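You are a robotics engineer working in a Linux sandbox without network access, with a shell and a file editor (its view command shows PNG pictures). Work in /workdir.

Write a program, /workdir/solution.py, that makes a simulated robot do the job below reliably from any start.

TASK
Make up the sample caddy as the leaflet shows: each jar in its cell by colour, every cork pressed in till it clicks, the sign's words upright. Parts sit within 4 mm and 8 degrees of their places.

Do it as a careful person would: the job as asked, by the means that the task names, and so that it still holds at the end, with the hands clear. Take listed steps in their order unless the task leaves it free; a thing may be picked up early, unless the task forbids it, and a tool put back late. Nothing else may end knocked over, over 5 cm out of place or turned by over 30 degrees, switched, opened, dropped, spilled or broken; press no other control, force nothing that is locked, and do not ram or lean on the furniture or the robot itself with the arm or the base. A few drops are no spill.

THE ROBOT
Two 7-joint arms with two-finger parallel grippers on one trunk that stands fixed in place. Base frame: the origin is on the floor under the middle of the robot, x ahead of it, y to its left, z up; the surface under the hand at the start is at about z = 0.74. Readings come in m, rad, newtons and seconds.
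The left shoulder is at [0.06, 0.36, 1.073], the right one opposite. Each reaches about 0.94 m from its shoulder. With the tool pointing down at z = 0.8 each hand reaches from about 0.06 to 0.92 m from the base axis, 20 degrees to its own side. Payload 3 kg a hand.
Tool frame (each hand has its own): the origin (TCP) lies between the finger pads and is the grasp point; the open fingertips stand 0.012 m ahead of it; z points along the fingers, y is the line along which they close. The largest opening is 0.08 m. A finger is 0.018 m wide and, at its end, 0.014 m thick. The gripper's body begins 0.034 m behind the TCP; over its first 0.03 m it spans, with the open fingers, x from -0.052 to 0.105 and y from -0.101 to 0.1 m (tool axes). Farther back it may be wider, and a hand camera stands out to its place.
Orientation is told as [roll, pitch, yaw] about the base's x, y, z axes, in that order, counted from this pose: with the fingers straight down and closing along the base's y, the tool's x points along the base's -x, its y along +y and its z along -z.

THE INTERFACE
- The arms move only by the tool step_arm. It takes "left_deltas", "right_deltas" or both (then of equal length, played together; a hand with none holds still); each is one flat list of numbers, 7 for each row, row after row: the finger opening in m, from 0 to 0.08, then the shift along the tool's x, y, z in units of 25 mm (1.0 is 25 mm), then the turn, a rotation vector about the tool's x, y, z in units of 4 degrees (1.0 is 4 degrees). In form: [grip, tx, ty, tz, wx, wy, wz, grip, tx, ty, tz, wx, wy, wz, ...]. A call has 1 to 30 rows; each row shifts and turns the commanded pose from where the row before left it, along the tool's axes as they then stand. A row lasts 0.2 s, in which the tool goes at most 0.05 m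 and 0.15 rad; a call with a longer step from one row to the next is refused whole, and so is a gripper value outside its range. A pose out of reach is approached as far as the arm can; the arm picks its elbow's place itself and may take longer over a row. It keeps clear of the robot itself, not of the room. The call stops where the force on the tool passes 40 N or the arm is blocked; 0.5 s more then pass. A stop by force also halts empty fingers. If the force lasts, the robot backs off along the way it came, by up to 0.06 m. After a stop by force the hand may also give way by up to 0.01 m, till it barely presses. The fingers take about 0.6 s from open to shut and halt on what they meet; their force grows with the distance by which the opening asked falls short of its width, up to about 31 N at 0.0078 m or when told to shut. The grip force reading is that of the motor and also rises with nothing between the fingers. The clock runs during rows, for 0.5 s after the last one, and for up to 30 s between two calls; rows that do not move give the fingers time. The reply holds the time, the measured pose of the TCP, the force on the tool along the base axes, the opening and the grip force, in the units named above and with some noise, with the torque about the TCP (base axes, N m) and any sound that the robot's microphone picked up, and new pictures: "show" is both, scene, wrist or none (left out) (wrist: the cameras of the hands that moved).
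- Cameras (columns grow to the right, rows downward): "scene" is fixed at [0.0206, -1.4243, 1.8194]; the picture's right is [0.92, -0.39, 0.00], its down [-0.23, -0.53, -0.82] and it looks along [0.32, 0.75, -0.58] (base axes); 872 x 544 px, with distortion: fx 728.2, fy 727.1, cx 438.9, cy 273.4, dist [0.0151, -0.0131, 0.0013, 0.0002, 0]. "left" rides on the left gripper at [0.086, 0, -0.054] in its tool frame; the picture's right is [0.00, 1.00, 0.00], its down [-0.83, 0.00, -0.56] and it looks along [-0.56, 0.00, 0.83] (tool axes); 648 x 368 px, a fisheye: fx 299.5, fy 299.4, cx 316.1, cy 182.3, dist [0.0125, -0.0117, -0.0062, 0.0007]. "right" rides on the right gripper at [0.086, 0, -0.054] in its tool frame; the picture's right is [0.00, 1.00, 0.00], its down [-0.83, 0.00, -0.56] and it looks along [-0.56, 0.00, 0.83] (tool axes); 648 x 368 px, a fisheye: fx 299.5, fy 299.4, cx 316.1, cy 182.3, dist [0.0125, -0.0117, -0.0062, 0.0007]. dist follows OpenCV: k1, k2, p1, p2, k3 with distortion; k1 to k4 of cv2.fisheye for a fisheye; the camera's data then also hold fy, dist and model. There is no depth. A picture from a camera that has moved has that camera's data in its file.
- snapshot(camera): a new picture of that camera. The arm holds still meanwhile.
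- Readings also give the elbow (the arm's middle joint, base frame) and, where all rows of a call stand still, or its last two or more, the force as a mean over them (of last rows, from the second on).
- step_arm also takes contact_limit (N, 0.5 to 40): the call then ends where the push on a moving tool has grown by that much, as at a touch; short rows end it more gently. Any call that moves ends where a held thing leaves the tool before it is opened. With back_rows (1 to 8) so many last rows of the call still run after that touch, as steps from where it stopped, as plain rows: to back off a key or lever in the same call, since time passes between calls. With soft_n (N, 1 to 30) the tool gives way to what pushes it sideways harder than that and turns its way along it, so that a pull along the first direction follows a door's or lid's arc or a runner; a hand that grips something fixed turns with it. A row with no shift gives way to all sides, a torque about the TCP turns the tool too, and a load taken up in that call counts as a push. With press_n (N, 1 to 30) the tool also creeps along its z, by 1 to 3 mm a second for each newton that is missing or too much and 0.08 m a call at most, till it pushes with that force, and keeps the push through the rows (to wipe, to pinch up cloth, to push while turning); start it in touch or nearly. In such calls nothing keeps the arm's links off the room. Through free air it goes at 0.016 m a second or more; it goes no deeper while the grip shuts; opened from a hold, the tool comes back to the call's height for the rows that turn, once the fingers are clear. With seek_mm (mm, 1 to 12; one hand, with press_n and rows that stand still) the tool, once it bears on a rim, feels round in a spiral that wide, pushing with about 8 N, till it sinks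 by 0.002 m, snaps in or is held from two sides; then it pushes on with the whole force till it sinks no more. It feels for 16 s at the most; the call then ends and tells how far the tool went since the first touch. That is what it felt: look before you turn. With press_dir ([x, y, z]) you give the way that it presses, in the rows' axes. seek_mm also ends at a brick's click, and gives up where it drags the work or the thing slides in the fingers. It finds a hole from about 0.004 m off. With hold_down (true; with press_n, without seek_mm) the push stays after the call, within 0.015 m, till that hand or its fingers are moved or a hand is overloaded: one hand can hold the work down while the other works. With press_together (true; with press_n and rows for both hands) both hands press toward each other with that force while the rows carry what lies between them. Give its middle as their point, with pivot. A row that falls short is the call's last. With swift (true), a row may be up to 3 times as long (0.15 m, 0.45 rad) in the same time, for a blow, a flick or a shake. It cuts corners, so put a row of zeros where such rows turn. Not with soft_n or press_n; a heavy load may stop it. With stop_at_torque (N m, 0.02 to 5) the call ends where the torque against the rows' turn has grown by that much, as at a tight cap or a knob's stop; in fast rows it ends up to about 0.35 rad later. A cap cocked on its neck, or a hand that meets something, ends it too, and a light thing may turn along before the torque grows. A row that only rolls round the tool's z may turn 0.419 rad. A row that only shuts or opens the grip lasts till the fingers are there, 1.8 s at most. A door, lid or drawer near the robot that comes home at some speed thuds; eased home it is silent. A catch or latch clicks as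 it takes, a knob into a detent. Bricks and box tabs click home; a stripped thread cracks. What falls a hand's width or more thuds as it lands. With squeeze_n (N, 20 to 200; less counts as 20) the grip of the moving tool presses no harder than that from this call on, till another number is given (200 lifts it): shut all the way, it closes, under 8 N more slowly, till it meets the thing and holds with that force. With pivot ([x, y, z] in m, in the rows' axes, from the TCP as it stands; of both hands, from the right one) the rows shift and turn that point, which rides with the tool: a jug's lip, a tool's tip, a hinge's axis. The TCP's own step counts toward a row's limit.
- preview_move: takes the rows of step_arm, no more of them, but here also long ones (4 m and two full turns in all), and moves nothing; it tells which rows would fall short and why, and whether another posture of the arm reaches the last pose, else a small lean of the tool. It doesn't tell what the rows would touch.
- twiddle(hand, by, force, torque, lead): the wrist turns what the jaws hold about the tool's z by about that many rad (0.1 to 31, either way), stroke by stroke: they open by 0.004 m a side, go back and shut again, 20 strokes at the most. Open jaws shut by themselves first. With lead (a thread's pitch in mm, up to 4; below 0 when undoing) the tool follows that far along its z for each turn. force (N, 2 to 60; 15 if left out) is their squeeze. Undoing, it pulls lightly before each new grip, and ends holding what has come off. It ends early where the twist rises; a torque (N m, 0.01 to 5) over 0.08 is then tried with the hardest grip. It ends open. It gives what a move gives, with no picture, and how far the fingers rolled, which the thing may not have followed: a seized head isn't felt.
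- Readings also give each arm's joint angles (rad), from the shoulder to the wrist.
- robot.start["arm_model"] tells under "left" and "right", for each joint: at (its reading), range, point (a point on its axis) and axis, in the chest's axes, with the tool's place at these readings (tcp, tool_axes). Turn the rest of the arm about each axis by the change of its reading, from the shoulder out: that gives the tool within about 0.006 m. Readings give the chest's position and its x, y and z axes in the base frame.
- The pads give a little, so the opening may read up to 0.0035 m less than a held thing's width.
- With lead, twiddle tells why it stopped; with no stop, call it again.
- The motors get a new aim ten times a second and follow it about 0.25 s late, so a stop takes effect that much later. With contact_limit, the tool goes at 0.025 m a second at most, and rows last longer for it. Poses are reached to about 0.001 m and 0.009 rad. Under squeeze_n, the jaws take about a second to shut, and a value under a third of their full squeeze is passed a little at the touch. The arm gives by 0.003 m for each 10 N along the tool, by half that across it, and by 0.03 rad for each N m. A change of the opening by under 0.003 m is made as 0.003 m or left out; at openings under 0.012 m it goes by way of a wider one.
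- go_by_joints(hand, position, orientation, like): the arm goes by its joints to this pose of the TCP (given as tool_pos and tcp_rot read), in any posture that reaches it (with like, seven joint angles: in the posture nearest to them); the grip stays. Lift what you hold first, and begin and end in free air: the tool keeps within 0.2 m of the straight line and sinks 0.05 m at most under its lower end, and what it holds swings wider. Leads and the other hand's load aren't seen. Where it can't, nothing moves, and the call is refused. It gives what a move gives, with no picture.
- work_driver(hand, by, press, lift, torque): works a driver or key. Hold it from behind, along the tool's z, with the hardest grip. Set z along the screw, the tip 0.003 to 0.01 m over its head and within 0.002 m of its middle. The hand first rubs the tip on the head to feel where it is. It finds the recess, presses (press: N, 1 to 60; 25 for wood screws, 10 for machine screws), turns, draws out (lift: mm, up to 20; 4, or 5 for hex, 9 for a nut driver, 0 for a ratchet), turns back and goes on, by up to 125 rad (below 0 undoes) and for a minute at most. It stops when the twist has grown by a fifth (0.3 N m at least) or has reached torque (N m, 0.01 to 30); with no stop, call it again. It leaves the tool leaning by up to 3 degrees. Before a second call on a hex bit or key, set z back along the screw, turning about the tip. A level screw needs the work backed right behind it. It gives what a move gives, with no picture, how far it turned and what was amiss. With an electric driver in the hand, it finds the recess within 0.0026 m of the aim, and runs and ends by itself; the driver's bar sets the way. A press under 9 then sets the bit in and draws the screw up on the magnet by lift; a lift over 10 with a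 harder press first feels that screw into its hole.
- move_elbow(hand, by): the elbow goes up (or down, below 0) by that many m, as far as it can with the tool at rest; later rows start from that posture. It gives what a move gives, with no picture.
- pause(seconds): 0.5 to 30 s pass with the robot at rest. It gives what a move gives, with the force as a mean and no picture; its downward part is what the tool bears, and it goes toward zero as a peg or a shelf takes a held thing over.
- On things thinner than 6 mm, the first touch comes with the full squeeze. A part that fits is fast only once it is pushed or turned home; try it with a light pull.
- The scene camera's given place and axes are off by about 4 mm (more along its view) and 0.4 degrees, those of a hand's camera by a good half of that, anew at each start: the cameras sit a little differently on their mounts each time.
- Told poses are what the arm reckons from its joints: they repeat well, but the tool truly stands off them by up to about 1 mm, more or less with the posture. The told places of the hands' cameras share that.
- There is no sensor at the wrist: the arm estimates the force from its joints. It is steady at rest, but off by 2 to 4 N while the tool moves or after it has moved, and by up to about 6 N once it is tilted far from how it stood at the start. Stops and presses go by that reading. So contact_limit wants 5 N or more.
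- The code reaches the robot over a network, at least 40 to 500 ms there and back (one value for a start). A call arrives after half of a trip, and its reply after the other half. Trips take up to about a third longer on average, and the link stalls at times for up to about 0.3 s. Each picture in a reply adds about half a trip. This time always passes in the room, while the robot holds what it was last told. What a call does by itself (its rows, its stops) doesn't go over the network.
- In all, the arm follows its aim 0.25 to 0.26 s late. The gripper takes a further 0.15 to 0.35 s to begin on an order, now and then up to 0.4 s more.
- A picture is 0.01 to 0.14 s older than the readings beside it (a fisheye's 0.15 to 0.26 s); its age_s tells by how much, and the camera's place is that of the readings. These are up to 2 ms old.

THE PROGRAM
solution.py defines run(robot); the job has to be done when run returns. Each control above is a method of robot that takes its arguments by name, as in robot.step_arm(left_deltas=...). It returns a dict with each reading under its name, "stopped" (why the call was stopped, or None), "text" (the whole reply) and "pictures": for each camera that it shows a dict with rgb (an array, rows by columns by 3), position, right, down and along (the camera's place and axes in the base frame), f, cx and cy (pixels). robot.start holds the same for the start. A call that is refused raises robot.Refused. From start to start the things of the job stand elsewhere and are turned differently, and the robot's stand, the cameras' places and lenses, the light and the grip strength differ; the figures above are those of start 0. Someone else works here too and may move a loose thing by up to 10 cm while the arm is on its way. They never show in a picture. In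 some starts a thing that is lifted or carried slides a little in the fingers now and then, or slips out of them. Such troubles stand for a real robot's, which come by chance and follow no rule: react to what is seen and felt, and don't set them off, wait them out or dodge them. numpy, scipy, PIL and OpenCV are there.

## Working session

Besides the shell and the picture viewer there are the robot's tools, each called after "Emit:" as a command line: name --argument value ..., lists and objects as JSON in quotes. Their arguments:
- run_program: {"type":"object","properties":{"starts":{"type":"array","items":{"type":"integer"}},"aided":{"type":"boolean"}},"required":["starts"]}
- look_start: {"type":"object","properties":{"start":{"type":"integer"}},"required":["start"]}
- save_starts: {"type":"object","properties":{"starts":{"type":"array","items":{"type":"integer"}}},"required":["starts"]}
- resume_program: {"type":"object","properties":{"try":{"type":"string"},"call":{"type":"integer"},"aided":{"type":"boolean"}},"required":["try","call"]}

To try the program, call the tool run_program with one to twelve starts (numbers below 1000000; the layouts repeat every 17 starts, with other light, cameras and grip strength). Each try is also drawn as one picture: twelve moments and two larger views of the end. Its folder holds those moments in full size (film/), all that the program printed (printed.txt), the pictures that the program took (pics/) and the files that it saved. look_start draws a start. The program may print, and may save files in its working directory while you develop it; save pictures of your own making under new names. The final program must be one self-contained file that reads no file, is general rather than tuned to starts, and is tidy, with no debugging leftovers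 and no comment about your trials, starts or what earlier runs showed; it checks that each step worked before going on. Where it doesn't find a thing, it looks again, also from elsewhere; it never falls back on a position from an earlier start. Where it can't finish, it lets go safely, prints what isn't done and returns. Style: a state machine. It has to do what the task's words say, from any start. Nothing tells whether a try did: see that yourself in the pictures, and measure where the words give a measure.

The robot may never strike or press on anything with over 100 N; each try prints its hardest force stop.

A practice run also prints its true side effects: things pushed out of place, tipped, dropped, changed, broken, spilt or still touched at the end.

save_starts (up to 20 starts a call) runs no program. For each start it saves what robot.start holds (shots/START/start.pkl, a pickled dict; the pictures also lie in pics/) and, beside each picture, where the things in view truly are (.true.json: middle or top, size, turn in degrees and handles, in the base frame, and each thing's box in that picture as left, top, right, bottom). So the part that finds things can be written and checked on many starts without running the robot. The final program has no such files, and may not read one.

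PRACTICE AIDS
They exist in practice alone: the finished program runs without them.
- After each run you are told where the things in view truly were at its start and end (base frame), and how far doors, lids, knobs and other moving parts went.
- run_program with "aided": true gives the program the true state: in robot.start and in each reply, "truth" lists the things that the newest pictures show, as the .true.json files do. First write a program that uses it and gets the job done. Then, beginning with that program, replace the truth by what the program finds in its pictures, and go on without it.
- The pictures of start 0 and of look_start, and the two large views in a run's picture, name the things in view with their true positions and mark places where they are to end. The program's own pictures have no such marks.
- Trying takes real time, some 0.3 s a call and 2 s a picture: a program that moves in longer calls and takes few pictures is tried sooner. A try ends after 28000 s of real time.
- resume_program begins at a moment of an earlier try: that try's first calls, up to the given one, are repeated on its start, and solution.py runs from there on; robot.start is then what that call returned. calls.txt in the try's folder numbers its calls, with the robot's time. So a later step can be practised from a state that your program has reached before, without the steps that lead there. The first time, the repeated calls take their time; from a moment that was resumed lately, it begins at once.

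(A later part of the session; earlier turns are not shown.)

```bash
cd /workdir; cat src/f_arm.py src/g_plan.py src/h_scene.py
```

```text
# ------------------------------------------------------------------ the robot

SWIVELS = (0, 0.3, -0.3, 0.6, -0.6)
STILL_ROWS = 3


class Trouble(Exception):
    """A step did not work out."""


class Thing:
    """Something on the table; `sure` is false while it has to be looked for."""

    def __init__(self, name, shape, pose=None):
        self.name, self.shape, self.pose = name, shape, pose
        self.sure = pose is not None

    @property
    def body(self):
        return self.shape, self.pose

    @property
    def centre(self):
        return apply(self.pose, self.shape.centre)

    def seen_at(self, pose):
        self.pose, self.sure = pose, True

    def missed(self, why):
        self.sure = False
        return Trouble(f"the {self.name} {why}")


class Chain:
    """An arm's joints, as the robot describes them. The third joint's angle is called the swivel."""

    # Balls that cover the forearm: how far each lies from the elbow toward the wrist, and their radii.
    SHARES, RADII = np.array([0, 0.5, 1]), np.array([0.13, 0.105, 0.09])

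    def __init__(self, model, chest):
        self.points, self.axes = apply(chest, model["point"]), unit(model["axis"]) @ chest[:3, :3].T
        self.rest, (self.low, self.high) = np.array(model["at"]), np.transpose(model["range"])
        self.tool = chest @ frame(model["tcp"], np.transpose(model["tool_axes"]))

    def forward(self, joints):
        """The tool's pose, and a point and a direction for each joint's axis."""
        pose, points, axes = np.eye(4), [], []
        for point, axis, change in zip(self.points, self.axes, joints - self.rest):
            points.append(apply(pose, point))
            axes.append(pose[:3, :3] @ axis)
            swing = rotation(axis * change)
            pose = pose @ frame(point - swing @ point, swing)
        return pose @ self.tool, np.array(points), np.array(axes)

    def solve(self, target, joints, swivel=None, rounds=8):
        """The joints that reach a pose by the least change, with a given swivel if any."""
        for _ in range(rounds):
            pose, points, axes = self.forward(joints)
            miss = np.r_[origin(target) - origin(pose), rotation_vector(target[:3, :3] @ pose[:3, :3].T)]
            slopes = np.hstack([np.cross(axes, origin(pose) - points), axes]).T
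            if swivel is not None:
                slopes, miss = np.vstack([slopes, np.eye(7)[2]]), np.r_[miss, swivel - joints[2]]
            if abs(miss).max() < 0.001:
                break
            change = slopes.T @ np.linalg.solve(slopes @ slopes.T + 1e-4 * np.eye(len(miss)), miss)
            joints = joints + change / max(1, abs(change).max() / 0.4)
        return joints

    def track(self, way, joints, swivel=None):
        return [joints := self.solve(pose, joints, swivel, 3) for pose in way]

    def strain(self, way, postures, obstacles):
        """Zero while the arm gets to each pose with its forearm free and its joints at ease; 1 is too much."""
        poses, points, _ = map(np.array, zip(*map(self.forward, postures)))
        postures = np.array(postures)
        balls = (points[:, 3:4] + self.SHARES[:, None] * (points[:, 4:5] - points[:, 3:4])).reshape(-1, 3)
        overlap = max((self.RADII - shape.distance(apply(inverse(pose), balls)).reshape(-1, 3)).max()
                      for shape, pose in obstacles)
        spare = np.minimum(postures - self.low, self.high - postures).min()
        miss = np.linalg.norm(poses[:, :3, 3] - np.array(way)[:, :3, 3], axis=1).max()
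        return (max(0, overlap / 0.02) + np.clip(1 - spare / 0.15, 0, 3) / 3 + max(0, miss / 0.015 - 0.2)
                + np.clip(abs(postures[:, 2]).max() - 0.7, 0, 0.5))


class Rig:
    """Both arms, the robot's latest reply, and whether a click has been heard."""

    def __init__(self, robot):
        self.robot, self.reply = robot, robot.start
        self.left, self.right = Arm(self, "left"), Arm(self, "right")
        self.arms = (self.left, self.right)
        self.clicked = False

    def other(self, arm):
        return self.left if arm is self.right else self.right

    def call(self, control, ways, **options):
        """Makes one call that takes arms along their ways, and takes note of what came of it."""
        try:
            self.reply = control(**options)
        except self.robot.Refused as refusal:
            raise Trouble(str(refusal)) from refusal
        self.clicked |= any(sound in self.reply["text"].partition("heard:")[2] for sound in ("snap", "click"))
        for arm, way in ways.items():
            arm.follow(way, pressing="press_n" in options)
        for arm in self.arms:
            arm.check_load()

    def play(self, ways, look=False, **options):
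        """Takes arms through their lists of poses, a row for each; gives the new views, if any."""
        count = max(map(len, ways.values())) + STILL_ROWS * look
        ways = {arm: way + way[-1:] * (count - len(way)) for arm, way in ways.items()}
        for first in range(0, count, 30):
            parts = {arm: way[first:first + 30] for arm, way in ways.items()}
            rows = {f"{arm.side}_deltas": arm.rows(part) for arm, part in parts.items()}
            if look and first + 30 >= count:
                options["show"] = "wrist"
            self.call(self.robot.step_arm, parts, **rows, **options)
            if self.reply["stopped"]:
                break
        return [self.view(arm) for arm in ways if "show" in options]

    def view(self, arm):
        loads = [each.load.body for each in self.arms if each.load]
        return View(self.reply["pictures"][arm.side], arm.mount, arm.gains, [each.hand for each in self.arms] + loads)

    def travel(self, routes, look=False, step=0.04):
        """Moves arms through free air, each by way of its own list of poses."""
        views = self.play({arm: arm.way([arm.aim] + route, step) for arm, route in routes.items()}, look)
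        if self.reply["stopped"]:
            raise Trouble(self.reply["stopped"])
        for arm, route in routes.items():
            if np.linalg.norm(origin(arm.pose) - origin(route[-1])) > 0.025:
                raise Trouble(f"the {arm.side} hand fell short of its aim")
        return views


class Arm:
    """One arm: its readings, the pose it was last told (`aim`), and what it holds.

    `hold` is the load's pose in the tool frame.
    """

    def __init__(self, rig, side):
        self.rig, self.side = rig, side
        self.outward = 1 if side == "left" else -1
        chest = frame(rig.reply["chest position"], np.transpose(rig.reply["chest axes"]))
        self.chain = Chain(rig.reply["arm_model"][side], chest)
        self.shoulder = self.chain.points[0]
        self.aim, self.opening = self.pose, 0.08
        self.mount, self.gains = np.eye(4), white_balance(rig.reply["pictures"][side])
        self.load, self.hold, self.held_width = None, None, None
        self.first_view = View(rig.reply["pictures"][side], self.mount, self.gains, [])
        self.camera_in_tool = inverse(self.pose) @ self.first_view.told

    @property
    def pose(self):
        axes = Rotation.from_euler("xyz", self.rig.reply[f"{self.side}_tcp_rot"]).as_matrix()
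        return frame(self.rig.reply[f"{self.side}_tool_pos"], axes) @ turn(Y, 180)

    @property
    def joints(self):
        return np.array(self.rig.reply[f"{self.side}_joint angles"])

    @property
    def width(self):
        return self.rig.reply[f"{self.side}_gripper_width"]

    @property
    def hand(self):
        return hand_shape(round(1000 * self.width)), self.pose

    def bodies(self, pose, opening=None):
        """The hand and its load as they would be with the tool at a pose."""
        hand = hand_shape(round(1000 * (self.width if opening is None else opening))), pose
        return [hand] + ([(self.load.shape, pose @ self.hold)] if self.load else [])

    def imagined_view(self, pose, blockers):
        view = copy.copy(self.first_view)
        view.camera, view.blockers = pose @ self.camera_in_tool, self.bodies(pose) + blockers
        return view

    # ---- reach

    def attitude(self, pose):
        """The tool's swing from straight down and its yaw (rad), the yaw as the wrist can turn to it."""
        swing = swing_between(-Z, pose[:3, 2])[:3, :3]
        middle = heading(swing.T @ self.wrist(pose)[1]) - 45 * self.outward
        return np.r_[rotation_vector(swing)[:2], math.radians(middle + self.wrist_turn(pose))]

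    def wrist(self, pose):
        """The wrist's place from the shoulder, and the way from it to the tool's axis."""
        along = pose[:3, 2]
        flange = origin(pose) - 0.207 * along - self.shoulder
        out = unit(flange - along * (flange @ along))
        return flange - 0.088 * out, out

    def stretch(self, pose):
        """How far the wrist is from the shoulder; the straight arm spans 0.72 m."""
        return np.linalg.norm(self.wrist(pose)[0])

    def wrist_turn(self, pose):
        """About how far the last joint stands from the middle of its range."""
        return wrapped(heading(-self.wrist(pose)[1] @ pose[:3, :3]) + 45 * self.outward)

    def reaches(self, *poses):
        """A quick test of reach; `fits` is the thorough one."""
        return all(0.26 < self.stretch(pose) < 0.716 and abs(self.wrist_turn(pose)) < 152 for pose in poses)

    def fits(self, pose, obstacles):
        way = self.way([self.chain.tool, pose], 0.1, 0.3)
        postures = (self.chain.track(way + [pose], self.chain.rest, swivel)[-1:] for swivel in (None, *SWIVELS))
        return any(self.chain.strain([pose], posture, obstacles) < 0.05 for posture in postures)

    def strain(self, route, obstacles, swivel=None):
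        """The strain along a route, if the arm takes the given swivel at its first pose."""
        way = self.way(route)
        joints = self.chain.solve(route[0], self.chain.solve(route[0], self.joints), swivel)
        return self.chain.strain(way, self.chain.track(way, joints), obstacles)

    def effort(self, pose):
        return np.linalg.norm(self.attitude(pose) - self.attitude(self.aim))

    # ---- moves

    def way(self, route, step=0.04, swing=0.125):
        """A pose for each row, straight from the first pose of the route through the others."""
        poses = []
        for start, end in zip(route, route[1:]):
            before, after = (np.r_[origin(pose), self.attitude(pose)] for pose in (start, end))
            change = after - before
            count = math.ceil(max(np.linalg.norm(change[:3]) / step, np.linalg.norm(change[3:]) / swing, 0.1))
            for x, y, z, swing_x, swing_y, yaw in np.linspace(before, after, count + 1)[1:]:
                poses.append(frame((x, y, z), rotation((swing_x, swing_y, 0)) @ rotation(Z * yaw)) @ turn(Y, 180))
        return poses

    def rows(self, way):
        steps = [inverse(before) @ after for before, after in zip([self.aim] + way, way)]
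        return [float(value) for step in steps for value in
                (self.opening, *origin(step) / 0.025, *np.degrees(rotation_vector(step[:3, :3])) / 4)]

    def follow(self, way, pressing):
        """Brings the aim up to date after a call. A press shifts it unseen, which shows in the next free move."""
        reply, pose = self.rig.reply, self.pose
        if "commanded pose is now the measured" in reply["text"]:
            self.aim = pose
        elif reply["stopped"]:
            spots = [placed(end, origin(start) + share * (origin(end) - origin(start)))
                     for start, end in zip([self.aim] + way, way) for share in np.linspace(0, 1, 21)]
            self.aim = min(spots, key=lambda spot: np.linalg.norm(origin(spot) - origin(pose))
                           + 0.1 * np.linalg.norm(spot[:3, :3] - pose[:3, :3]))
        else:
            self.aim = way[-1]
        if not pressing and np.linalg.norm(reply[f"{self.side}_ft_force"]) < 6:
            if np.linalg.norm(origin(pose) - origin(self.aim)) > 0.0018:
                self.aim = placed(self.aim, origin(pose))
            if np.linalg.norm(rotation_vector(pose[:3, :3].T @ self.aim[:3, :3])) > 0.012:
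                self.aim = placed(pose, origin(self.aim))

    def go(self, *route, look=False, step=0.04):
        return self.rig.travel({self: list(route)}, look, step)

    def creep(self, target, limit=9, step=0.01):
        """Goes slowly to a pose and tells whether it got there without a touch."""
        self.rig.play({self: self.way([self.aim, target], step)}, contact_limit=limit)
        return not self.rig.reply["stopped"]

    def steer(self, target):
        """Moves by the measured miss, which is finer than aiming at the target itself."""
        swing = target[:3, :3] @ self.pose[:3, :3].T
        if np.linalg.norm(rotation_vector(swing)) < 0.004:
            swing = np.eye(3)
        self.go(frame(origin(self.aim) + origin(target) - origin(self.pose), swing @ self.aim[:3, :3]))

    def press(self, force, rows=2, **options):
        """Presses straight down."""
        down = [float(value) for value in self.aim[:3, :3].T @ -Z]
        self.rig.play({self: [self.aim] * rows}, press_n=force, press_dir=down, **options)

    def swivel_to(self, swivel):
        """Swings the elbow round, in steps so small that the tool stays where it is."""
        aim, start = self.aim, self.joints[2]
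        orientation = Rotation.from_matrix((aim @ turn(Y, 180))[:3, :3]).as_euler("xyz")
        for value in np.linspace(start, swivel, math.ceil(abs(swivel - start) / 0.45) + 1)[1:]:
            like = self.chain.solve(aim, self.joints, value)
            self.rig.call(self.rig.robot.go_by_joints, {self: [aim]}, hand=self.side, position=origin(aim).tolist(),
                          orientation=orientation.tolist(), like=like.tolist())

    # ---- the fingers

    def jaws(self, opening):
        """Opens or shuts the fingers; a jolt halts them, so after one they are told again."""
        self.opening = opening
        self.rig.play({self: [self.aim]})
        if self.rig.reply["stopped"]:
            self.rig.play({self: [self.aim]})

    def take(self, thing, hold):
        self.load, self.hold, self.held_width = thing, hold, self.width
        thing.seen_at(self.pose @ hold)

    def check_load(self):
        if self.load:
            self.load.pose = self.pose @ self.hold
            if self.width < 0.4 * self.held_width:
                lost, self.load = self.load, None
                raise lost.missed("has slipped out of the fingers")

    def release(self, opening):
        self.load = None
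        self.jaws(opening)


# ------------------------------------------------------------------ planning

# The ways to sweep the table: the near and the far x, the height, the yaw and the lean.
SWEEPS = ((0.455, 0.70, 1.0, 0, 12), (0.44, 0.66, 1.03, 0, 25), (0.52, 0.72, 1.0, 35, 12), (0.52, 0.72, 1.0, -35, 12))
STANDING_TILTS = (0, 5, 10, 15, 20, 24)


def face_grip(point, flip, tilt=0):
    """A tool pose in a thing's frame that closes along its y; tilt above 0 lifts the camera."""
    return frame(point) @ turn(Z, flip) @ turn(Y, 180 + tilt)


def sign_grip(outward):
    """Each hand takes its own end of the sign's top edge and leans away from the other."""
    return face_grip((-0.03 * outward, 0, SIGN.height - 0.008), 90 - 90 * outward, -30)


def spun_like(pose, model):
    """A round thing's pose, turned about its own axis so that it lies as much like the model as it can."""
    return placed(swing_between(model[:3, 2], pose[:3, 2]) @ model, origin(pose))


def backed(pose, distance=0.06):
    return pose @ shift(0, 0, -distance)


def looking_at(point, yaw, distance, steep=27):
    """A tool pose whose camera has the point in its free middle, `steep` degrees off the vertical."""
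    pose = tool_pose(point, yaw, steep - 27, yaw)
    return pose @ turn(Y, -27) @ shift(0, 0, -distance) @ turn(Y, 27) @ shift(-0.086, 0, 0.054)


def lowest(bodies):
    return min(apply(pose, shape.skin)[:, 2].min() for shape, pose in bodies)


def centred_hold(shape, hold):
    """Where a thing comes to lie once the pads have closed on it from both sides."""
    grip_point = apply(inverse(hold), np.zeros(3))
    if shape not in (JAR, CORK):
        anchor, now = grip_point * (1, 0, 1), hold[:3, 1]
        wanted = Y * np.sign(now[1])
    elif by_its_ends(inverse(hold)):
        anchor, now = shape.centre, hold[:3, 2]
        wanted = Y * np.sign(now[1])
    else:
        anchor, now = grip_point * Z, hold[:3, 2]
        wanted = now * (1, 0, 1)
    about = frame(apply(hold, anchor))
    hold = about @ swing_between(now, wanted) @ inverse(about) @ hold
    return moved(hold, -Y * apply(hold, anchor)[1])


def round_grips(shape, pose):
    """Tool poses, in its own frame, that take a jar or a cork; the plainest first."""
    lean, top_side = angle(pose[:3, 2], Z), heading(pose[2, :3])
    if lean < 40:
        top = shape.height - 0.0015 * (shape is CORK)
        return [face_grip((0, 0, top - 0.00006 * abs(tilt)), spin, tilt)
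                for tilt in (0, 10, -10, 20, -20, 30, 40, 47, 52) for spin in range(0, 360, 10)]
    if lean > 140:
        return [face_grip(shape.centre, spin, 180 + tilt) for tilt in (45, 35, 20) for spin in range(0, 360, 15)]
    waist, backs = ((0, 0, 0.030), (-0.002, 0.002)) if shape is JAR else ((0, 0, 0.016), (0.002, 0.005))
    across = [face_grip(waist, roll, lean - slant) @ turn(Z, flip) for roll in (0, 15, -15, 30, -30)
              for slant in (45, 35, 25, 50, 10, 0, -15, -30, -45) for flip in (0, 180)]
    by_ends = [face_grip(shape.centre, roll, 90) @ turn(Z, flip)
               for roll in (0, 15, -15, 30, -30, 45, -45) for flip in (90, -90)]
    return [backed(turn(Z, top_side) @ grip, back) for grip in across + by_ends for back in backs]


def by_its_ends(grip):
    return abs(grip[2, 1]) > 0.7


def bent_grip(grip, changes):
    """A grip on a round thing after three turns and two shifts, each from -1 to 1 of what the pads forgive."""
    slack = 20 if by_its_ends(grip) else 9
    return grip @ frame(axes=rotation(np.radians(changes[:3] * (slack, 12, slack)))) @ shift(
        0.004 * changes[3], 0, -0.004 * changes[4])


def setting_pose(shape, hold, tilt):
    """The tool's pose that rests a round load at a tilt on the origin, with the least lean of the hand."""
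    axis = (turn(Y, 180) @ hold)[:3, 2]
    tool = turn(unit(np.cross(axis, Z)), angle(axis, Z) - tilt) @ turn(Y, 180)
    return moved(tool, -apply(tool @ hold, shape.centre) * (1, 1, 0) - Z * lowest([(shape, tool @ hold)]))


def can_stand(shape, grip):
    """Whether a grip lets the hand set a round thing down so nearly upright that it falls on its foot."""
    tool = setting_pose(shape, inverse(grip), STANDING_TILTS[-1])
    return lowest([(hand_shape(50), tool)]) > 0.004


def width_in(shape, grip):
    """The opening that just goes round a thing."""
    return 2 * abs(apply(inverse(grip), shape.skin)[:, 1]).max()


def free_spots(views, area, half_sizes, wanted):
    """Spots of bare table with that much room about them, the nearest to the wanted one first."""
    spots, bare = colour_map(views, "table", TABLE + 0.008, area)
    window = np.ones([2 * round(size / 0.005) + 1 for size in half_sizes], np.uint8)
    solid = cv2.medianBlur((bare > 0.5).astype(np.uint8), 3)
    free = spots[cv2.erode(solid, window, borderValue=0) > 0] * (1, 1, 0) + TABLE * Z
    return free[np.argsort(np.linalg.norm(free[:, :2] - wanted, axis=1))]


# ------------------------------------------------------------------ what stands where

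class Stage(enum.Enum):
    LOOSE = enum.auto()
    PUT_IN = enum.auto()
    PRESSED = enum.auto()
    DONE = enum.auto()


class Part(Thing):
    """A thing that goes into the caddy: its seat there, and how far above it it first meets a rim."""

    def __init__(self, name, shape, seat, entry, colour=None, in_rack=None):
        super().__init__(name, shape)
        self.seat, self.entry, self.colour, self.in_rack = seat, entry, colour, in_rack
        self.stage = Stage.LOOSE
        self.searches = self.hard_grips = self.set_downs = self.insertions = self.presses = 0


def cell(colour):
    column, row = CELLS[colour]
    x, y = CAVITY_MIDDLE
    return shift(x + (1 - column) * CELL_PITCH, y + (0.5 - row) * CELL_PITCH, CADDY_FLOOR)


class Scene:
    """What is known of the table, and the looks that keep it true."""

    def __init__(self):
        self.caddy, self.rack, self.leaflet = Thing("caddy", CADDY), Thing("rack", RACK), Thing("leaflet", LEAFLET)
        middle = shift(*CAVITY_MIDDLE, CADDY_FLOOR)
        self.dividers = [Part("long divider", LONG_DIVIDER, middle, 0.030, in_rack=shift(0, -0.045, 0))]
        for name, side, y in (("first", -1, -0.135), ("second", 1, -0.09)):
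            seat = middle @ shift(side * CELL_PITCH / 2, 0, 0) @ turn(Z, -90)
            self.dividers.append(Part(f"{name} short divider", SHORT_DIVIDER, seat, 0.030, in_rack=shift(0, y, 0)))
        self.jars = {colour: Part(f"{colour} jar", JAR, cell(colour), 0.040, colour) for colour in CELLS}
        self.corks = [Part(f"cork of the {colour} jar", CORK, cell(colour) @ ON_JAR, 0.009, colour) for colour in CELLS]
        self.spoon = Part("spoon", SPOON, shift(*SPOON_HOLE, CADDY_FLOOR), 0.030, in_rack=shift(0.15, -0.05, 0))
        self.sign = Part("sign", SIGN, shift(*SLOT_MIDDLE, CADDY_FLOOR), 0.030, in_rack=np.eye(4))
        self.parts = [*self.dividers, *self.jars.values(), *self.corks, self.spoon, self.sign]
        self.loose_corks, self.room, self.boards = [], [], []
        self.area, self.overview = None, []
        self.empty_spots = []

    def bodies(self, *leaving_out):
        """All things of known place, as (shape, pose) pairs."""
        things = [self.caddy, self.rack, self.leaflet, *self.parts, *self.loose_corks]
        return [thing.body for thing in things if thing.sure and thing not in leaving_out]

    def near(self, thing):
        """The bodies that could hide a thing."""
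        return [(shape, pose) for shape, pose in self.bodies(thing)
                if shape.distance(apply(inverse(pose), thing.centre[None]))[0] < thing.shape.radius + 0.06]

    def ground_under(self, spot, margin):
        """The heights at which something may stand at a spot."""
        inside = -min(JAR_BOARD.distance(apply(inverse(pose), [(*spot[:2], TABLE + 0.004)]))[0]
                      for pose in self.boards + [self.rack.pose])
        return [BOARD] if inside > 0.0039 else [TABLE, BOARD] if inside > -margin else [TABLE]

    def on_rack(self, thing):
        return JAR_BOARD.distance(apply(inverse(self.rack.pose), [(*thing.centre[:2], TABLE + 0.004)]))[0] < 0

    def set_caddy(self, pose):
        for part in self.parts:
            if part.stage is not Stage.LOOSE:
                part.pose = pose @ inverse(self.caddy.pose) @ part.pose
        self.caddy.seen_at(pose)

    def set_rack(self, pose):
        self.rack.seen_at(pose)
        for part in self.parts:
            if part.in_rack is not None:
                part.seen_at(pose @ part.in_rack)

    def see_caddy(self, views):
        score, pose = settle(CADDY, self.caddy.pose, views, 0.008, (-2, 0, 2), self.near(self.caddy))
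        if score < 0.45:
            raise self.caddy.missed("is not where it was")
        self.set_caddy(pose)

    def see_rack(self, views):
        score, pose = settle(RACK, self.rack.pose, views, 0.012, (-3, 0, 3), self.near(self.rack))
        if score < 0.4:
            raise self.rack.missed("is not where it was")
        self.set_rack(pose)

    def see_leaflet(self, views):
        others = self.bodies(self.leaflet)
        if self.leaflet.sure:
            score, pose = settle(LEAFLET, self.leaflet.pose, views, 0.012, others=others)
        else:
            score, pose = find_leaflet(views, self.area, origin(self.rack.pose)[0] + 0.015, others)
        if score > 0.5:
            self.leaflet.seen_at(pose)

    def see_jar(self, jar, views):
        score, pose = find_jar(jar.colour, views, self.area)
        if score > ROUND_MATCH:
            jar.seen_at(pose)

    def see_corks(self, views):
        """Adds the corks that the pictures show to the loose ones; one is doubted where a hand has found none."""
        def doubted(score, pose):
            return score - 0.08 * sum(np.linalg.norm(apply(pose, CORK.centre) - spot) < 0.02 for spot in self.empty_spots)

        found = distinct((doubted(*cork), cork[1]) for cork in find_corks(views, self.area, self.bodies()))
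        self.loose_corks += [Thing("cork", CORK, pose) for score, pose in found if score > ROUND_MATCH]

    def see_round(self, thing, views):
        """Measures a loose jar or cork; tells whether it stands plainly upright."""
        shape, others, foot = thing.shape, self.near(thing), lowest([thing.body])
        grounds = self.ground_under(thing.centre, 0.03) + [foot] * bool(foot > BOARD + 0.004)
        score, pose = find_round(shape, thing.centre, views, 0.016, others, grounds)
        if (score < ROUND_MATCH or gap((shape, pose), others) < -0.006
                or colour_share(shape, pose, views, thing.colour if shape is JAR else "tan") < 0.2):
            self.empty_spots.append(thing.centre)
            raise thing.missed("is not where it was")
        centre = apply(pose, shape.centre)
        standing = best(settle(shape, shift(*centre[:2], height), views, 0.006, others=others)
                        for height in self.ground_under(centre, 0.008))
        upright = angle(pose[:3, 2], Z) < 12 and standing[0] > score - 0.06
        thing.seen_at(standing[1] if upright else pose)
        return upright

    def see_load(self, arm, views):
        """The load's pose as the pictures show it.

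        It can slide and swing in the fingers. From one side that is hard to tell, so it is
        believed only on strong evidence, or once the part has failed to go in.
        """
        part, tool, others = arm.load, arm.pose, self.near(arm.load)
        shape, axes = part.shape, tool[:3, :3]

        def refined(poses, offsets, freedom):
            pose = fit(shape, search(shape, poses, views, offsets, others)[1], views, np.array(freedom), axes, others)
            return match(shape, pose, views, others=others)[0], pose

        two_sides = len(views) > 1
        along = 0.003 if shape in DIVIDERS else 0.0002 if shape in (CORK, SPOON) else 0.002
        score, pose = refined([tool @ arm.hold], grid((1.5 * along, 0.002, 0), 0.001) @ axes.T,
                              (along, 0.001, 0.0006, 0.3, 0.3, 0.3))
        if shape not in DIVIDERS and (part.insertions or shape is not SPOON):
            middle = tool @ shift(0, (inverse(tool) @ pose - arm.hold)[1, 3], 0)
            slides = (grid((0.010, 0, 0.012), 0.001) @ axes.T if two_sides else
                      np.outer(np.arange(-8 if part.insertions else 0, 14), -0.001 * Z))
            slid = refined([middle @ turn(Y, swing) @ arm.hold for swing in sorted(range(-24, 25, 2), key=abs)],
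                           slides, (along, 0.001, 0.001, 0.3, 1, 0.3))
            if slid[0] > score + (0.06 if two_sides or part.insertions else 0.22):
                return slid[1]
        return pose
```

```bash
cd /workdir; cat src/i_worker.py
```

```text
# ------------------------------------------------------------------ skills

class Worker:
    """The moves, looks and grips that the job is made of."""

    def __init__(self, robot):
        self.rig, self.scene = Rig(robot), Scene()
        self.left, self.right = self.rig.arms
        self.rack_grips = 0

    # ---- moving about

    def fixtures(self, *leaving_out):
        """All that a hand could run into, but for the other hand."""
        return self.scene.room + [(JAR_BOARD, pose) for pose in self.scene.boards] + self.scene.bodies(*leaving_out)

    def obstacles(self, arm):
        return self.fixtures(arm.load) + [self.rig.other(arm).hand]

    def arch(self, arm, target, floors):
        """A route up, across and down, no higher than the things in between ask for."""
        obstacles = self.obstacles(arm)
        for floor in floors:
            tops = [moved(pose, Z * max(0, floor - lowest(arm.bodies(pose)))) for pose in (arm.aim, target)]
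            room = [min(gap(body, obstacles) for body in arm.bodies(pose)) for pose in tops[:1] + arm.way(tops, 0.02)]
            if min(room) >= min(0.02, room[0] - 0.002, room[-1] - 0.002):
                break
        return tops + [target]

    def route(self, arm, target):
        """A free route to a pose; the elbow is first swung round if that eases the way."""
        obstacles = self.obstacles(arm)
        route = self.arch(arm, target, (0.80, 0.845, 0.89, 0.925))
        strain = arm.strain(route, obstacles)
        if strain > 0.2:
            high = self.arch(arm, target, (0.89, 0.925))
            eased, swivel = min((arm.strain(high, obstacles, each) + 0.05 * abs(each), each) for each in SWIVELS)
            if eased < strain - 0.15:
                arm.go(high[0])
                arm.swivel_to(swivel)
                route, strain = high[1:], eased
        if strain > 1:
            raise Trouble(f"the {arm.side} arm has no free way")
        return route

    def fly(self, arm, target, look=False):
        return arm.go(*self.route(arm, target), look=look)

    def park(self, arm):
        spot = tool_pose((0.47, 0.41 * arm.outward - 0.04, 1.02), -60 * arm.outward)
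        if np.linalg.norm(origin(arm.aim) - origin(spot)) > 0.03:
            self.fly(arm, spot)

    def make_room(self, arm):
        self.park(self.rig.other(arm))

    # ---- looking

    def viewpoint(self, arm, point, yaws, distance, steeps=(27, 40, 52, 10, -10)):
        """A free pose within reach from which the arm's camera has the point well in view, or None."""
        obstacles, blockers = self.obstacles(arm), [self.rig.other(arm).hand]
        around = point + grid((0.04, 0.04, 0), 0.02)
        for farther, steep, yaw, aside in itertools.product((0, 0.04, 0.08, 0.13, 0.2), steeps, yaws, (0, 25, -25)):
            pose = looking_at(point, yaw, distance + farther, steep)
            eye = frame(origin(pose @ arm.camera_in_tool))
            pose = eye @ turn(Z, aside) @ inverse(eye) @ pose
            if (arm.reaches(pose) and arm.stretch(pose) < 0.70 and origin(pose)[2] < 1.09
                    and arm.imagined_view(pose, blockers).shows(around).mean() > 0.75
                    and min(gap(body, obstacles) for body in arm.bodies(pose)) > 0.03 and arm.fits(pose, obstacles)):
                return pose
        return None

    def look_at(self, arm, point, yaws=(0, 30, -30), distance=0.2):
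        """A look at a point, toward one of the given headings or else toward any."""
        for headings in (yaws, range(0, 360, 30)):
            pose = self.viewpoint(arm, point, headings, distance)
            if pose is not None:
                return self.fly(arm, pose, look=True)
        raise Trouble(f"the {arm.side} hand finds no place to look from")

    def look_about(self, arm, point, distance=0.27):
        """Two looks at a point from different sides."""
        toward = heading(point - arm.shoulder)
        return [view for side in (-1, 1)
                for view in self.look_at(arm, point, [toward + side * off for off in (40, 25, 10, 70)], distance)]

    def look_over(self, manner):
        """Both cameras sweep the table, in one of several manners."""
        near, far, height, yaw, lean = SWEEPS[manner % len(SWEEPS)]
        views = []
        for x, y in ((near, 0.12), (far, 0.12), (far, 0.40), (near, 0.40)):
            targets = {self.left: tool_pose((x, y, height), yaw, lean, 180 + yaw),
                       self.right: tool_pose((x, y - 0.54, height), yaw, lean, 180 + yaw)}
            views += self.rig.travel({arm: self.route(arm, pose) for arm, pose in targets.items()}, look=True)
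        return views

    def look_over_side(self, arm, manner):
        """One camera sweeps its own side and the middle, from lower down."""
        near, far, height, yaw, lean = SWEEPS[manner % len(SWEEPS)]
        arm.opening = 0.08
        return [view for x, y in ((near, 0.02), (far, 0.02), (far + 0.04, 0.36), (near, 0.36))
                for view in self.fly(arm, tool_pose((x, y * arm.outward, height - 0.04), yaw, lean, 180 + yaw), True)]

    def watch(self, arm, part):
        """A look from the idle hand, if it is free to, at a part over the caddy; tied to the caddy's place."""
        watcher, caddy = self.rig.other(arm), self.scene.caddy
        normal = heading(part.pose[:3, 1])
        yaws = [yaw for yaw in (normal + off for off in (-45, 45, 135, -135, -30, 30, -60, 60))
                if math.sin(math.radians(yaw)) * watcher.outward < 0]
        yaws.sort(key=lambda yaw: math.cos(math.radians(yaw)) < 0)
        pose = None if watcher.load else self.viewpoint(watcher, apply(part.pose, (0, 0, 0.01)), yaws, 0.22, (52, 40))
        if pose is None:
            return []
        view, = self.fly(watcher, pose, look=True)
        others = self.scene.near(caddy)
        seen = settle(CADDY, caddy.pose, [view], 0.005, others=others)[1]
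        seen = fit(CADDY, seen, [view], np.array([0.001] * 3 + [0.1] * 3), others=others)
        view.camera = caddy.pose @ inverse(seen) @ view.camera
        return [view]

    # ---- taking

    def can_grasp(self, arm, grasp, opening, thing, least=0.002):
        obstacles = self.fixtures(thing, arm.load)
        return (arm.reaches(grasp, backed(grasp), moved(grasp, 0.04 * Z))
                and all(gap(arm.bodies(backed(grasp, back), opening)[0], obstacles) > least for back in (0, 0.02, 0.05))
                and arm.fits(grasp, obstacles))

    def close_on(self, arm, thing, grasp, widths):
        """Goes from nearby onto the grasp and shuts the fingers."""
        opening = arm.opening
        arm.go(backed(grasp, 0.03))
        there = arm.creep(grasp)
        if there:
            arm.jaws(0.0)
        if not there or not widths[0] < arm.width < widths[1]:
            arm.jaws(opening)
            arm.go(backed(arm.aim))
            raise thing.missed("did not come between the fingers")
        hold = inverse(arm.pose) @ thing.pose
        arm.take(thing, centred_hold(thing.shape, hold) if isinstance(thing, Part) else hold)

    def take_from_rack(self, thing, grip, widths):
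        arm, scene = self.right, self.scene
        arm.opening = 0.032
        scene.see_rack(self.look_at(arm, origin(thing.pose @ grip)))
        scene.see_rack(self.fly(arm, backed(thing.pose @ grip), look=True))
        self.close_on(arm, thing, thing.pose @ grip, widths)

    def draw_out(self, arm, height):
        arm.load.in_rack = None
        if not arm.creep(moved(arm.aim, height * Z), 15):
            raise Trouble(f"the {arm.load.name} does not come free")

    def slide_rack(self, spots):
        """Slides the rack from spot to spot, by its front divider if that is in it, or else by a rail."""
        arm, scene, rack = self.right, self.scene, self.scene.rack
        self.free(arm)
        if scene.dividers[1].in_rack is not None:
            self.take_from_rack(scene.dividers[1], face_grip((0, 0, 0.033), 180), PLATE_WIDTHS)
        else:
            holds = [face_grip((x, y, 0.0135), 180) for x in (0, 0.05, -0.05) for y in (-0.135, -0.09)]
            holds = [grip for grip in holds if self.can_grasp(arm, rack.pose @ grip, 0.032, rack)] or holds
            self.rack_grips += 1
            self.take_from_rack(rack, holds[(self.rack_grips - 1) % len(holds)], (0.012, 0.022))
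            self.rack_grips -= 1
        arm.take(rack, inverse(arm.pose) @ rack.pose)
        slid = all(arm.creep(moved(arm.aim, (spot - origin(rack.pose)) * (1, 1, 0)), 20) for spot in spots)
        scene.set_rack(levelled(rack.pose, BOARD))
        arm.release(0.032)
        scene.see_rack(arm.go(backed(arm.aim), look=True))
        if not slid or np.linalg.norm(origin(rack.pose) - spots[-1]) > 0.015:
            raise Trouble("the rack does not slide")

    def way_for_rack(self, arm, thing):
        """Spots along which the rack can slide, so that a hand gets at a thing that lies on it or by it; or None."""
        scene, start = self.scene, self.scene.rack.pose
        aboard = scene.on_rack(thing)
        others = [(JAR_BOARD, pose) for pose in scene.boards]
        others += [each.body for each in (scene.caddy, scene.leaflet, *scene.jars.values(), *scene.loose_corks, thing)
                   if each.sure and not scene.on_rack(each)]
        least = [min(0.003, gap(scene.rack.body, [other]) - 0.001) for other in others]
        shifts = [(x, y) for x in (0, -0.04, -0.05, -0.07, -0.10, -0.14) for y in np.arange(-4, 5) * 0.04]
        shifts.sort(key=lambda each: math.hypot(each[0] + 0.08 * aboard, each[1]))
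        try:
            scene.set_rack(moved(start, -Z))
            grip, opening = (None, None) if aboard else self.any_grip(arm, thing)
            for x, y in (each for each in shifts if (each[0] if aboard else any(each) and grip is not None)):
                trail = [origin(start) + y * Y, origin(start) + (x, y, 0)]
                swept = [placed(start, spot) for leg in zip([origin(start)] + trail, trail) for spot in np.linspace(*leg, 6)]
                scene.set_rack(swept[-1])
                if (apply(swept[-1], RACK.skin)[:, 1].min() > scene.area[2] - 0.03
                        and all(gap((RACK, pose), [other]) > room for pose in swept for other, room in zip(others, least))
                        and (aboard or self.can_grasp(arm, thing.pose @ grip, opening, thing, 0.005))):
                    return trail
        finally:
            scene.set_rack(start)
        return None

    def any_grip(self, arm, thing):
        return self.round_grip(arm, thing) or self.cramped_grip(arm, thing) or (None, None)

    def round_grip(self, arm, thing, must_stand=False):
        """The plainest (grip, opening) that takes a jar or a cork, or None; at best one that can stand it up."""
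        shape, pose = thing.body
        grips = [grip for grip in round_grips(shape, pose) if arm.stretch(pose @ grip) < 0.705 and arm.reaches(pose @ grip)]
        if angle(pose[:3, 2], Z) < 40:
            usual = -45 * arm.outward
            grips.sort(key=lambda grip: angle(grip[:3, 2], -Z) + 0.04 * abs(wrapped(heading(-(pose @ grip)[:3, 0]) - usual)))
        standing = [grip for grip in grips if can_stand(shape, grip)]
        for group, least in itertools.product([standing] + [grips] * (not must_stand), (0.005, 0.002)):
            for grip in group:
                if self.can_grasp(arm, pose @ grip, width_in(shape, grip) + 0.016, thing, least):
                    return grip, width_in(shape, grip) + 0.016
        return None

    def cramped_grip(self, arm, thing):
        """A (grip, opening) for a thing that is far off or hemmed in: the likeliest grips of each kind are bent to fit."""
        (shape, pose), obstacles = thing.body, self.fixtures(thing)

        def cost(changes, plain):
            grip = bent_grip(plain, changes)
            room = gap(arm.bodies(pose @ grip, width_in(shape, grip) + 0.009)[0], obstacles)
            return (0.0005 * changes @ changes - min(room, 0.007) + 200 * max(0, arm.stretch(pose @ grip) - 0.708) ** 2
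                    + 0.0005 * max(0, abs(arm.wrist_turn(pose @ grip)) - 140))

        kinds = collections.defaultdict(list)
        for plain, tip, skew in itertools.product(round_grips(shape, pose), (0.7, -0.7), (0.7, -0.7)):
            changes = np.array([tip, 0, skew, 0, 1])
            if arm.stretch(pose @ bent_grip(plain, changes)) < 0.725:
                kinds[by_its_ends(plain), arm.wrist_turn(pose @ plain) > 0].append((changes, plain))
        trials = [trial for kind in kinds.values() for trial in sorted(kind, key=lambda trial: cost(*trial))[:3]]
        trials = [(minimize(cost, changes, (plain,), "Powell", bounds=[(-1, 1)] * 5,
                            options=dict(xtol=0.1, ftol=0.02, maxfev=160)).x, plain) for changes, plain in trials]
        for changes, plain in sorted(trials, key=lambda trial: cost(*trial)):
            grip = bent_grip(plain, changes)
            if self.can_grasp(arm, pose @ grip, width_in(shape, grip) + 0.009, thing):
                return grip, width_in(shape, grip) + 0.009
        return None

    def take_round(self, arm, thing):
        """Measures a jar or a cork from close by, if need be from two sides, and takes it."""
        views = []
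        for _ in range(4):
            grip, opening = self.any_grip(arm, thing)
            if grip is None:
                break
            before, arm.opening = thing.pose, 0.08
            views = views[-1:] + self.fly(arm, backed(thing.pose @ grip), look=True)
            if not self.scene.see_round(thing, views) and len(views) < 2:
                toward = heading(-arm.aim[:3, 0])
                views += self.look_at(arm, thing.centre, [toward + off for off in (60, -60, 40, -40, 20, -20, 0)], 0.17)
                self.scene.see_round(thing, views)
                continue
            thing.pose = spun_like(thing.pose, before)
            if (angle(thing.pose[:3, 2], before[:3, 2]) < 12
                    and self.can_grasp(arm, thing.pose @ grip, opening, thing, 0.0)):
                arm.opening = opening
                self.close_on(arm, thing, thing.pose @ grip, (0.017, opening - 0.006))
                return
        raise thing.missed("offers no grip")

    def pass_sign(self, taker):
        """Hands the sign over; it stays in whichever hand is idle until its turn comes."""
        giver, sign = self.rig.other(taker), self.scene.sign
        self.park(taker)
        self.fly(giver, shift(0.46, 0, 0.90) @ turn(Z, -90) @ inverse(giver.hold))
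        taker.opening = 0.03
        views = self.look_at(taker, sign.centre, [-yaw * taker.outward for yaw in (45, 30, 60)])
        poses = [giver.pose @ turn(Y, swing) @ giver.hold for swing in range(-20, 21, 2)]
        pose = search(SIGN, poses, views, grid((0.002, 0.012, 0.012), 0.002))[1]
        pose = fit(SIGN, pose, views, np.array([0.002, 0.003, 0.003, 2, 0.3, 0.3]))
        if match(SIGN, pose, views)[0] < 0.35:
            raise Trouble("the sign is not seen in the hand")
        giver.take(sign, inverse(giver.pose) @ pose)
        grasp = pose @ sign_grip(taker.outward)
        taker.go(backed(grasp, 0.1))
        self.close_on(taker, sign, grasp, PLATE_WIDTHS)
        giver.release(0.03)
        giver.go(backed(giver.aim))

    def free(self, arm):
        """Makes an arm ready for work."""
        if arm.load is self.scene.sign:
            self.pass_sign(self.rig.other(arm))
        self.make_room(arm)

    # ---- putting

    def set_down(self, arm):
        """Sets the load down on a free spot: upright or nearly so if the hand can get it there, or else lying."""
        scene, thing = self.scene, arm.load
        spots = free_spots(scene.overview, (0.32, 0.66, -0.55, 0.55), (0.035, 0.035), (0.45, 0.27 * arm.outward))
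        for shape, pose in scene.bodies(thing):
            spots = spots[shape.distance(apply(inverse(pose), spots)) > 0.06]
        obstacles = self.obstacles(arm)
        for tilt, spot in itertools.product(STANDING_TILTS + (90, 105, 120), spots[::25][:5]):
            tool = setting_pose(thing.shape, arm.hold, tilt)
            for pose in sorted((frame(spot) @ turn(Z, yaw) @ tool for yaw in range(0, 360, 30)), key=arm.effort):
                if (arm.reaches(pose, backed(pose)) and gap(arm.bodies(pose, arm.width + 0.012)[0], obstacles) > 0.003
                        and arm.fits(pose, obstacles) and (tilt < 45 or self.can_right(arm, pose @ arm.hold))):
                    self.fly(arm, moved(pose, 0.015 * Z))
                    arm.creep(moved(pose, -0.001 * Z), 6)
                    arm.release(arm.width + 0.012)
                    arm.go(backed(arm.aim, 0.07))
                    thing.seen_at(frame(spot) if tilt < 45 else thing.pose)
                    return
        raise Trouble(f"there is no place to set the {thing.name} down")

    def can_right(self, arm, pose):
        """Whether the load, if it is round and laid down like this, can then be taken so as to stand it up."""
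        shape = arm.load.shape
        return (shape not in (JAR, CORK) or angle(pose[:3, 2], Z) > 100
                or self.round_grip(arm, Thing(arm.load.name, shape, pose), must_stand=True) is not None)

    def seat_of(self, arm, part):
        """The part's seat in the caddy, or None; a round part is turned so that the hand has the most room."""
        if part.shape not in (JAR, CORK):
            return part.seat
        if angle(arm.hold[:3, 2], -Z) > 25:
            return None
        obstacles = self.fixtures(part, self.scene.jars[part.colour])
        options = []
        for spin in range(0, 360, 15):
            seat = part.seat @ turn(Z, spin)
            tool = self.scene.caddy.pose @ seat @ inverse(arm.hold)
            if arm.reaches(tool, moved(tool, 0.06 * Z)):
                room = gap(arm.bodies(tool, arm.width + 0.008)[0], obstacles)
                if room > -0.001:
                    options.append((0.0003 * arm.effort(tool) - min(room, 0.003), spin, seat, tool))
        return next((seat for _, _, seat, tool in sorted(options) if arm.fits(tool, obstacles)), None)

    def square_up(self, arm, part):
        """Presses a divider on the caddy's rim, which rights it if it has swung in the fingers and shows how it is held."""
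        x, y = CAVITY_MIDDLE
        spot = (x, CAVITY_Y[1] + 0.008) if part.shape is LONG_DIVIDER else (CAVITY_X[1] + 0.012, y)
        on_rim = self.scene.caddy.pose @ placed(part.seat, (*spot, CADDY_TOP)) @ inverse(arm.hold)
        self.scene.see_caddy(self.fly(arm, moved(on_rim, 0.03 * Z), look=True))
        arm.creep(moved(on_rim, -0.006 * Z), 8)
        arm.press(12, rows=8)
        arm.take(part, inverse(arm.pose) @ levelled(part.pose, TABLE + CADDY_TOP))

    def hover(self, arm, part, seat):
        """Holds the part over its seat, measures it and the caddy, and gives the tool's pose with the part home."""
        scene = self.scene
        views = self.fly(arm, scene.caddy.pose @ shift(0, 0, part.entry + 0.03) @ seat @ inverse(arm.hold), look=True)
        scene.see_caddy(views)
        if part is scene.sign:
            views += self.watch(arm, part)
        arm.take(part, inverse(arm.pose) @ scene.see_load(arm, views))
        return scene.caddy.pose @ seat @ inverse(arm.hold)

    def line_up(self, arm, pose):
        """Comes down to just over a pose, in steps that each make up for the last one's miss."""
        for above in (0.015, 0.010, 0.006):
            arm.steer(moved(pose, above * Z))

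    def start_in_slot(self, arm, part, home):
        """Starts a plate in its slot: one corner first, then along to the slot's end, then level."""
        end = np.sign(origin(inverse(arm.hold))[0]) * part.shape.length / 2
        on_rim = moved(home, part.entry * Z) @ arm.hold

        def tool(along, aside, depth, tilt):
            corner = shift(end + np.sign(end) * along, aside, -depth)
            return on_rim @ corner @ turn(Y, np.sign(end) * tilt) @ shift(-end, 0, 0) @ inverse(arm.hold)

        self.line_up(arm, tool(-0.004, 0, 0, 5))
        for aside in np.array([0, 6, -6, 12, -12, 3, -3, 9, -9, 18, -18, 15, -15]) / 1e4:
            arm.steer(tool(-0.004, aside, -0.002, 5))
            if arm.creep(moved(arm.aim, -0.008 * Z), 6, 0.0012):
                break
            arm.go(moved(arm.aim, origin(tool(-0.004, aside, -0.005, 5)) - origin(arm.pose)))
        else:
            raise Trouble(f"the {part.name} does not find its slot")
        found = inverse(tool(-0.004, aside, 0.006, 5)) @ arm.aim
        for tilt in (5, 2.5, 0):
            arm.creep(tool(0.0012, aside, 0.006, tilt) @ found, 12, 0.002)

    def sink(self, arm, part, home):
        """Lowers the held part toward its seat, and feels for the way in if it stops short."""
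        def height():
            return origin(arm.pose)[2] - origin(home)[2]

        deepest, enough = DEPTHS[part.shape]
        arm.creep(moved(arm.aim, Z * (deepest - height())), 6)
        if part.shape in DIVIDERS and height() > part.entry + 0.003:
            raise Trouble(f"the {part.name} has slid in the fingers")
        if height() > enough:
            arm.press(9, seek_mm=2 if part.shape in DIVIDERS else 3)
        if height() > enough:
            raise Trouble(f"the {part.name} does not go in")

    def tamp(self, arm, part, force):
        """Presses on a part's top with shut fingers; gives the top's height over its due one."""
        def on_top():
            top = apply(self.scene.caddy.pose @ part.seat, (0, 0, part.shape.height))
            return tool_pose(top + FINGERTIPS * Z, heading(-arm.aim[:3, 0]))

        self.scene.see_caddy(self.fly(arm, moved(on_top(), Z * 0.035), look=True))
        over = on_top()
        arm.jaws(0.0)
        arm.creep(moved(over, Z * -0.003), 6)
        arm.press(force, rows=8)
        if part.shape is CORK and not self.rig.clicked:
            arm.creep(moved(arm.aim, Z * -0.006), 10)
        height = origin(arm.pose)[2] - origin(over)[2]
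        arm.go(moved(arm.aim, Z * 0.05))
        return height
```

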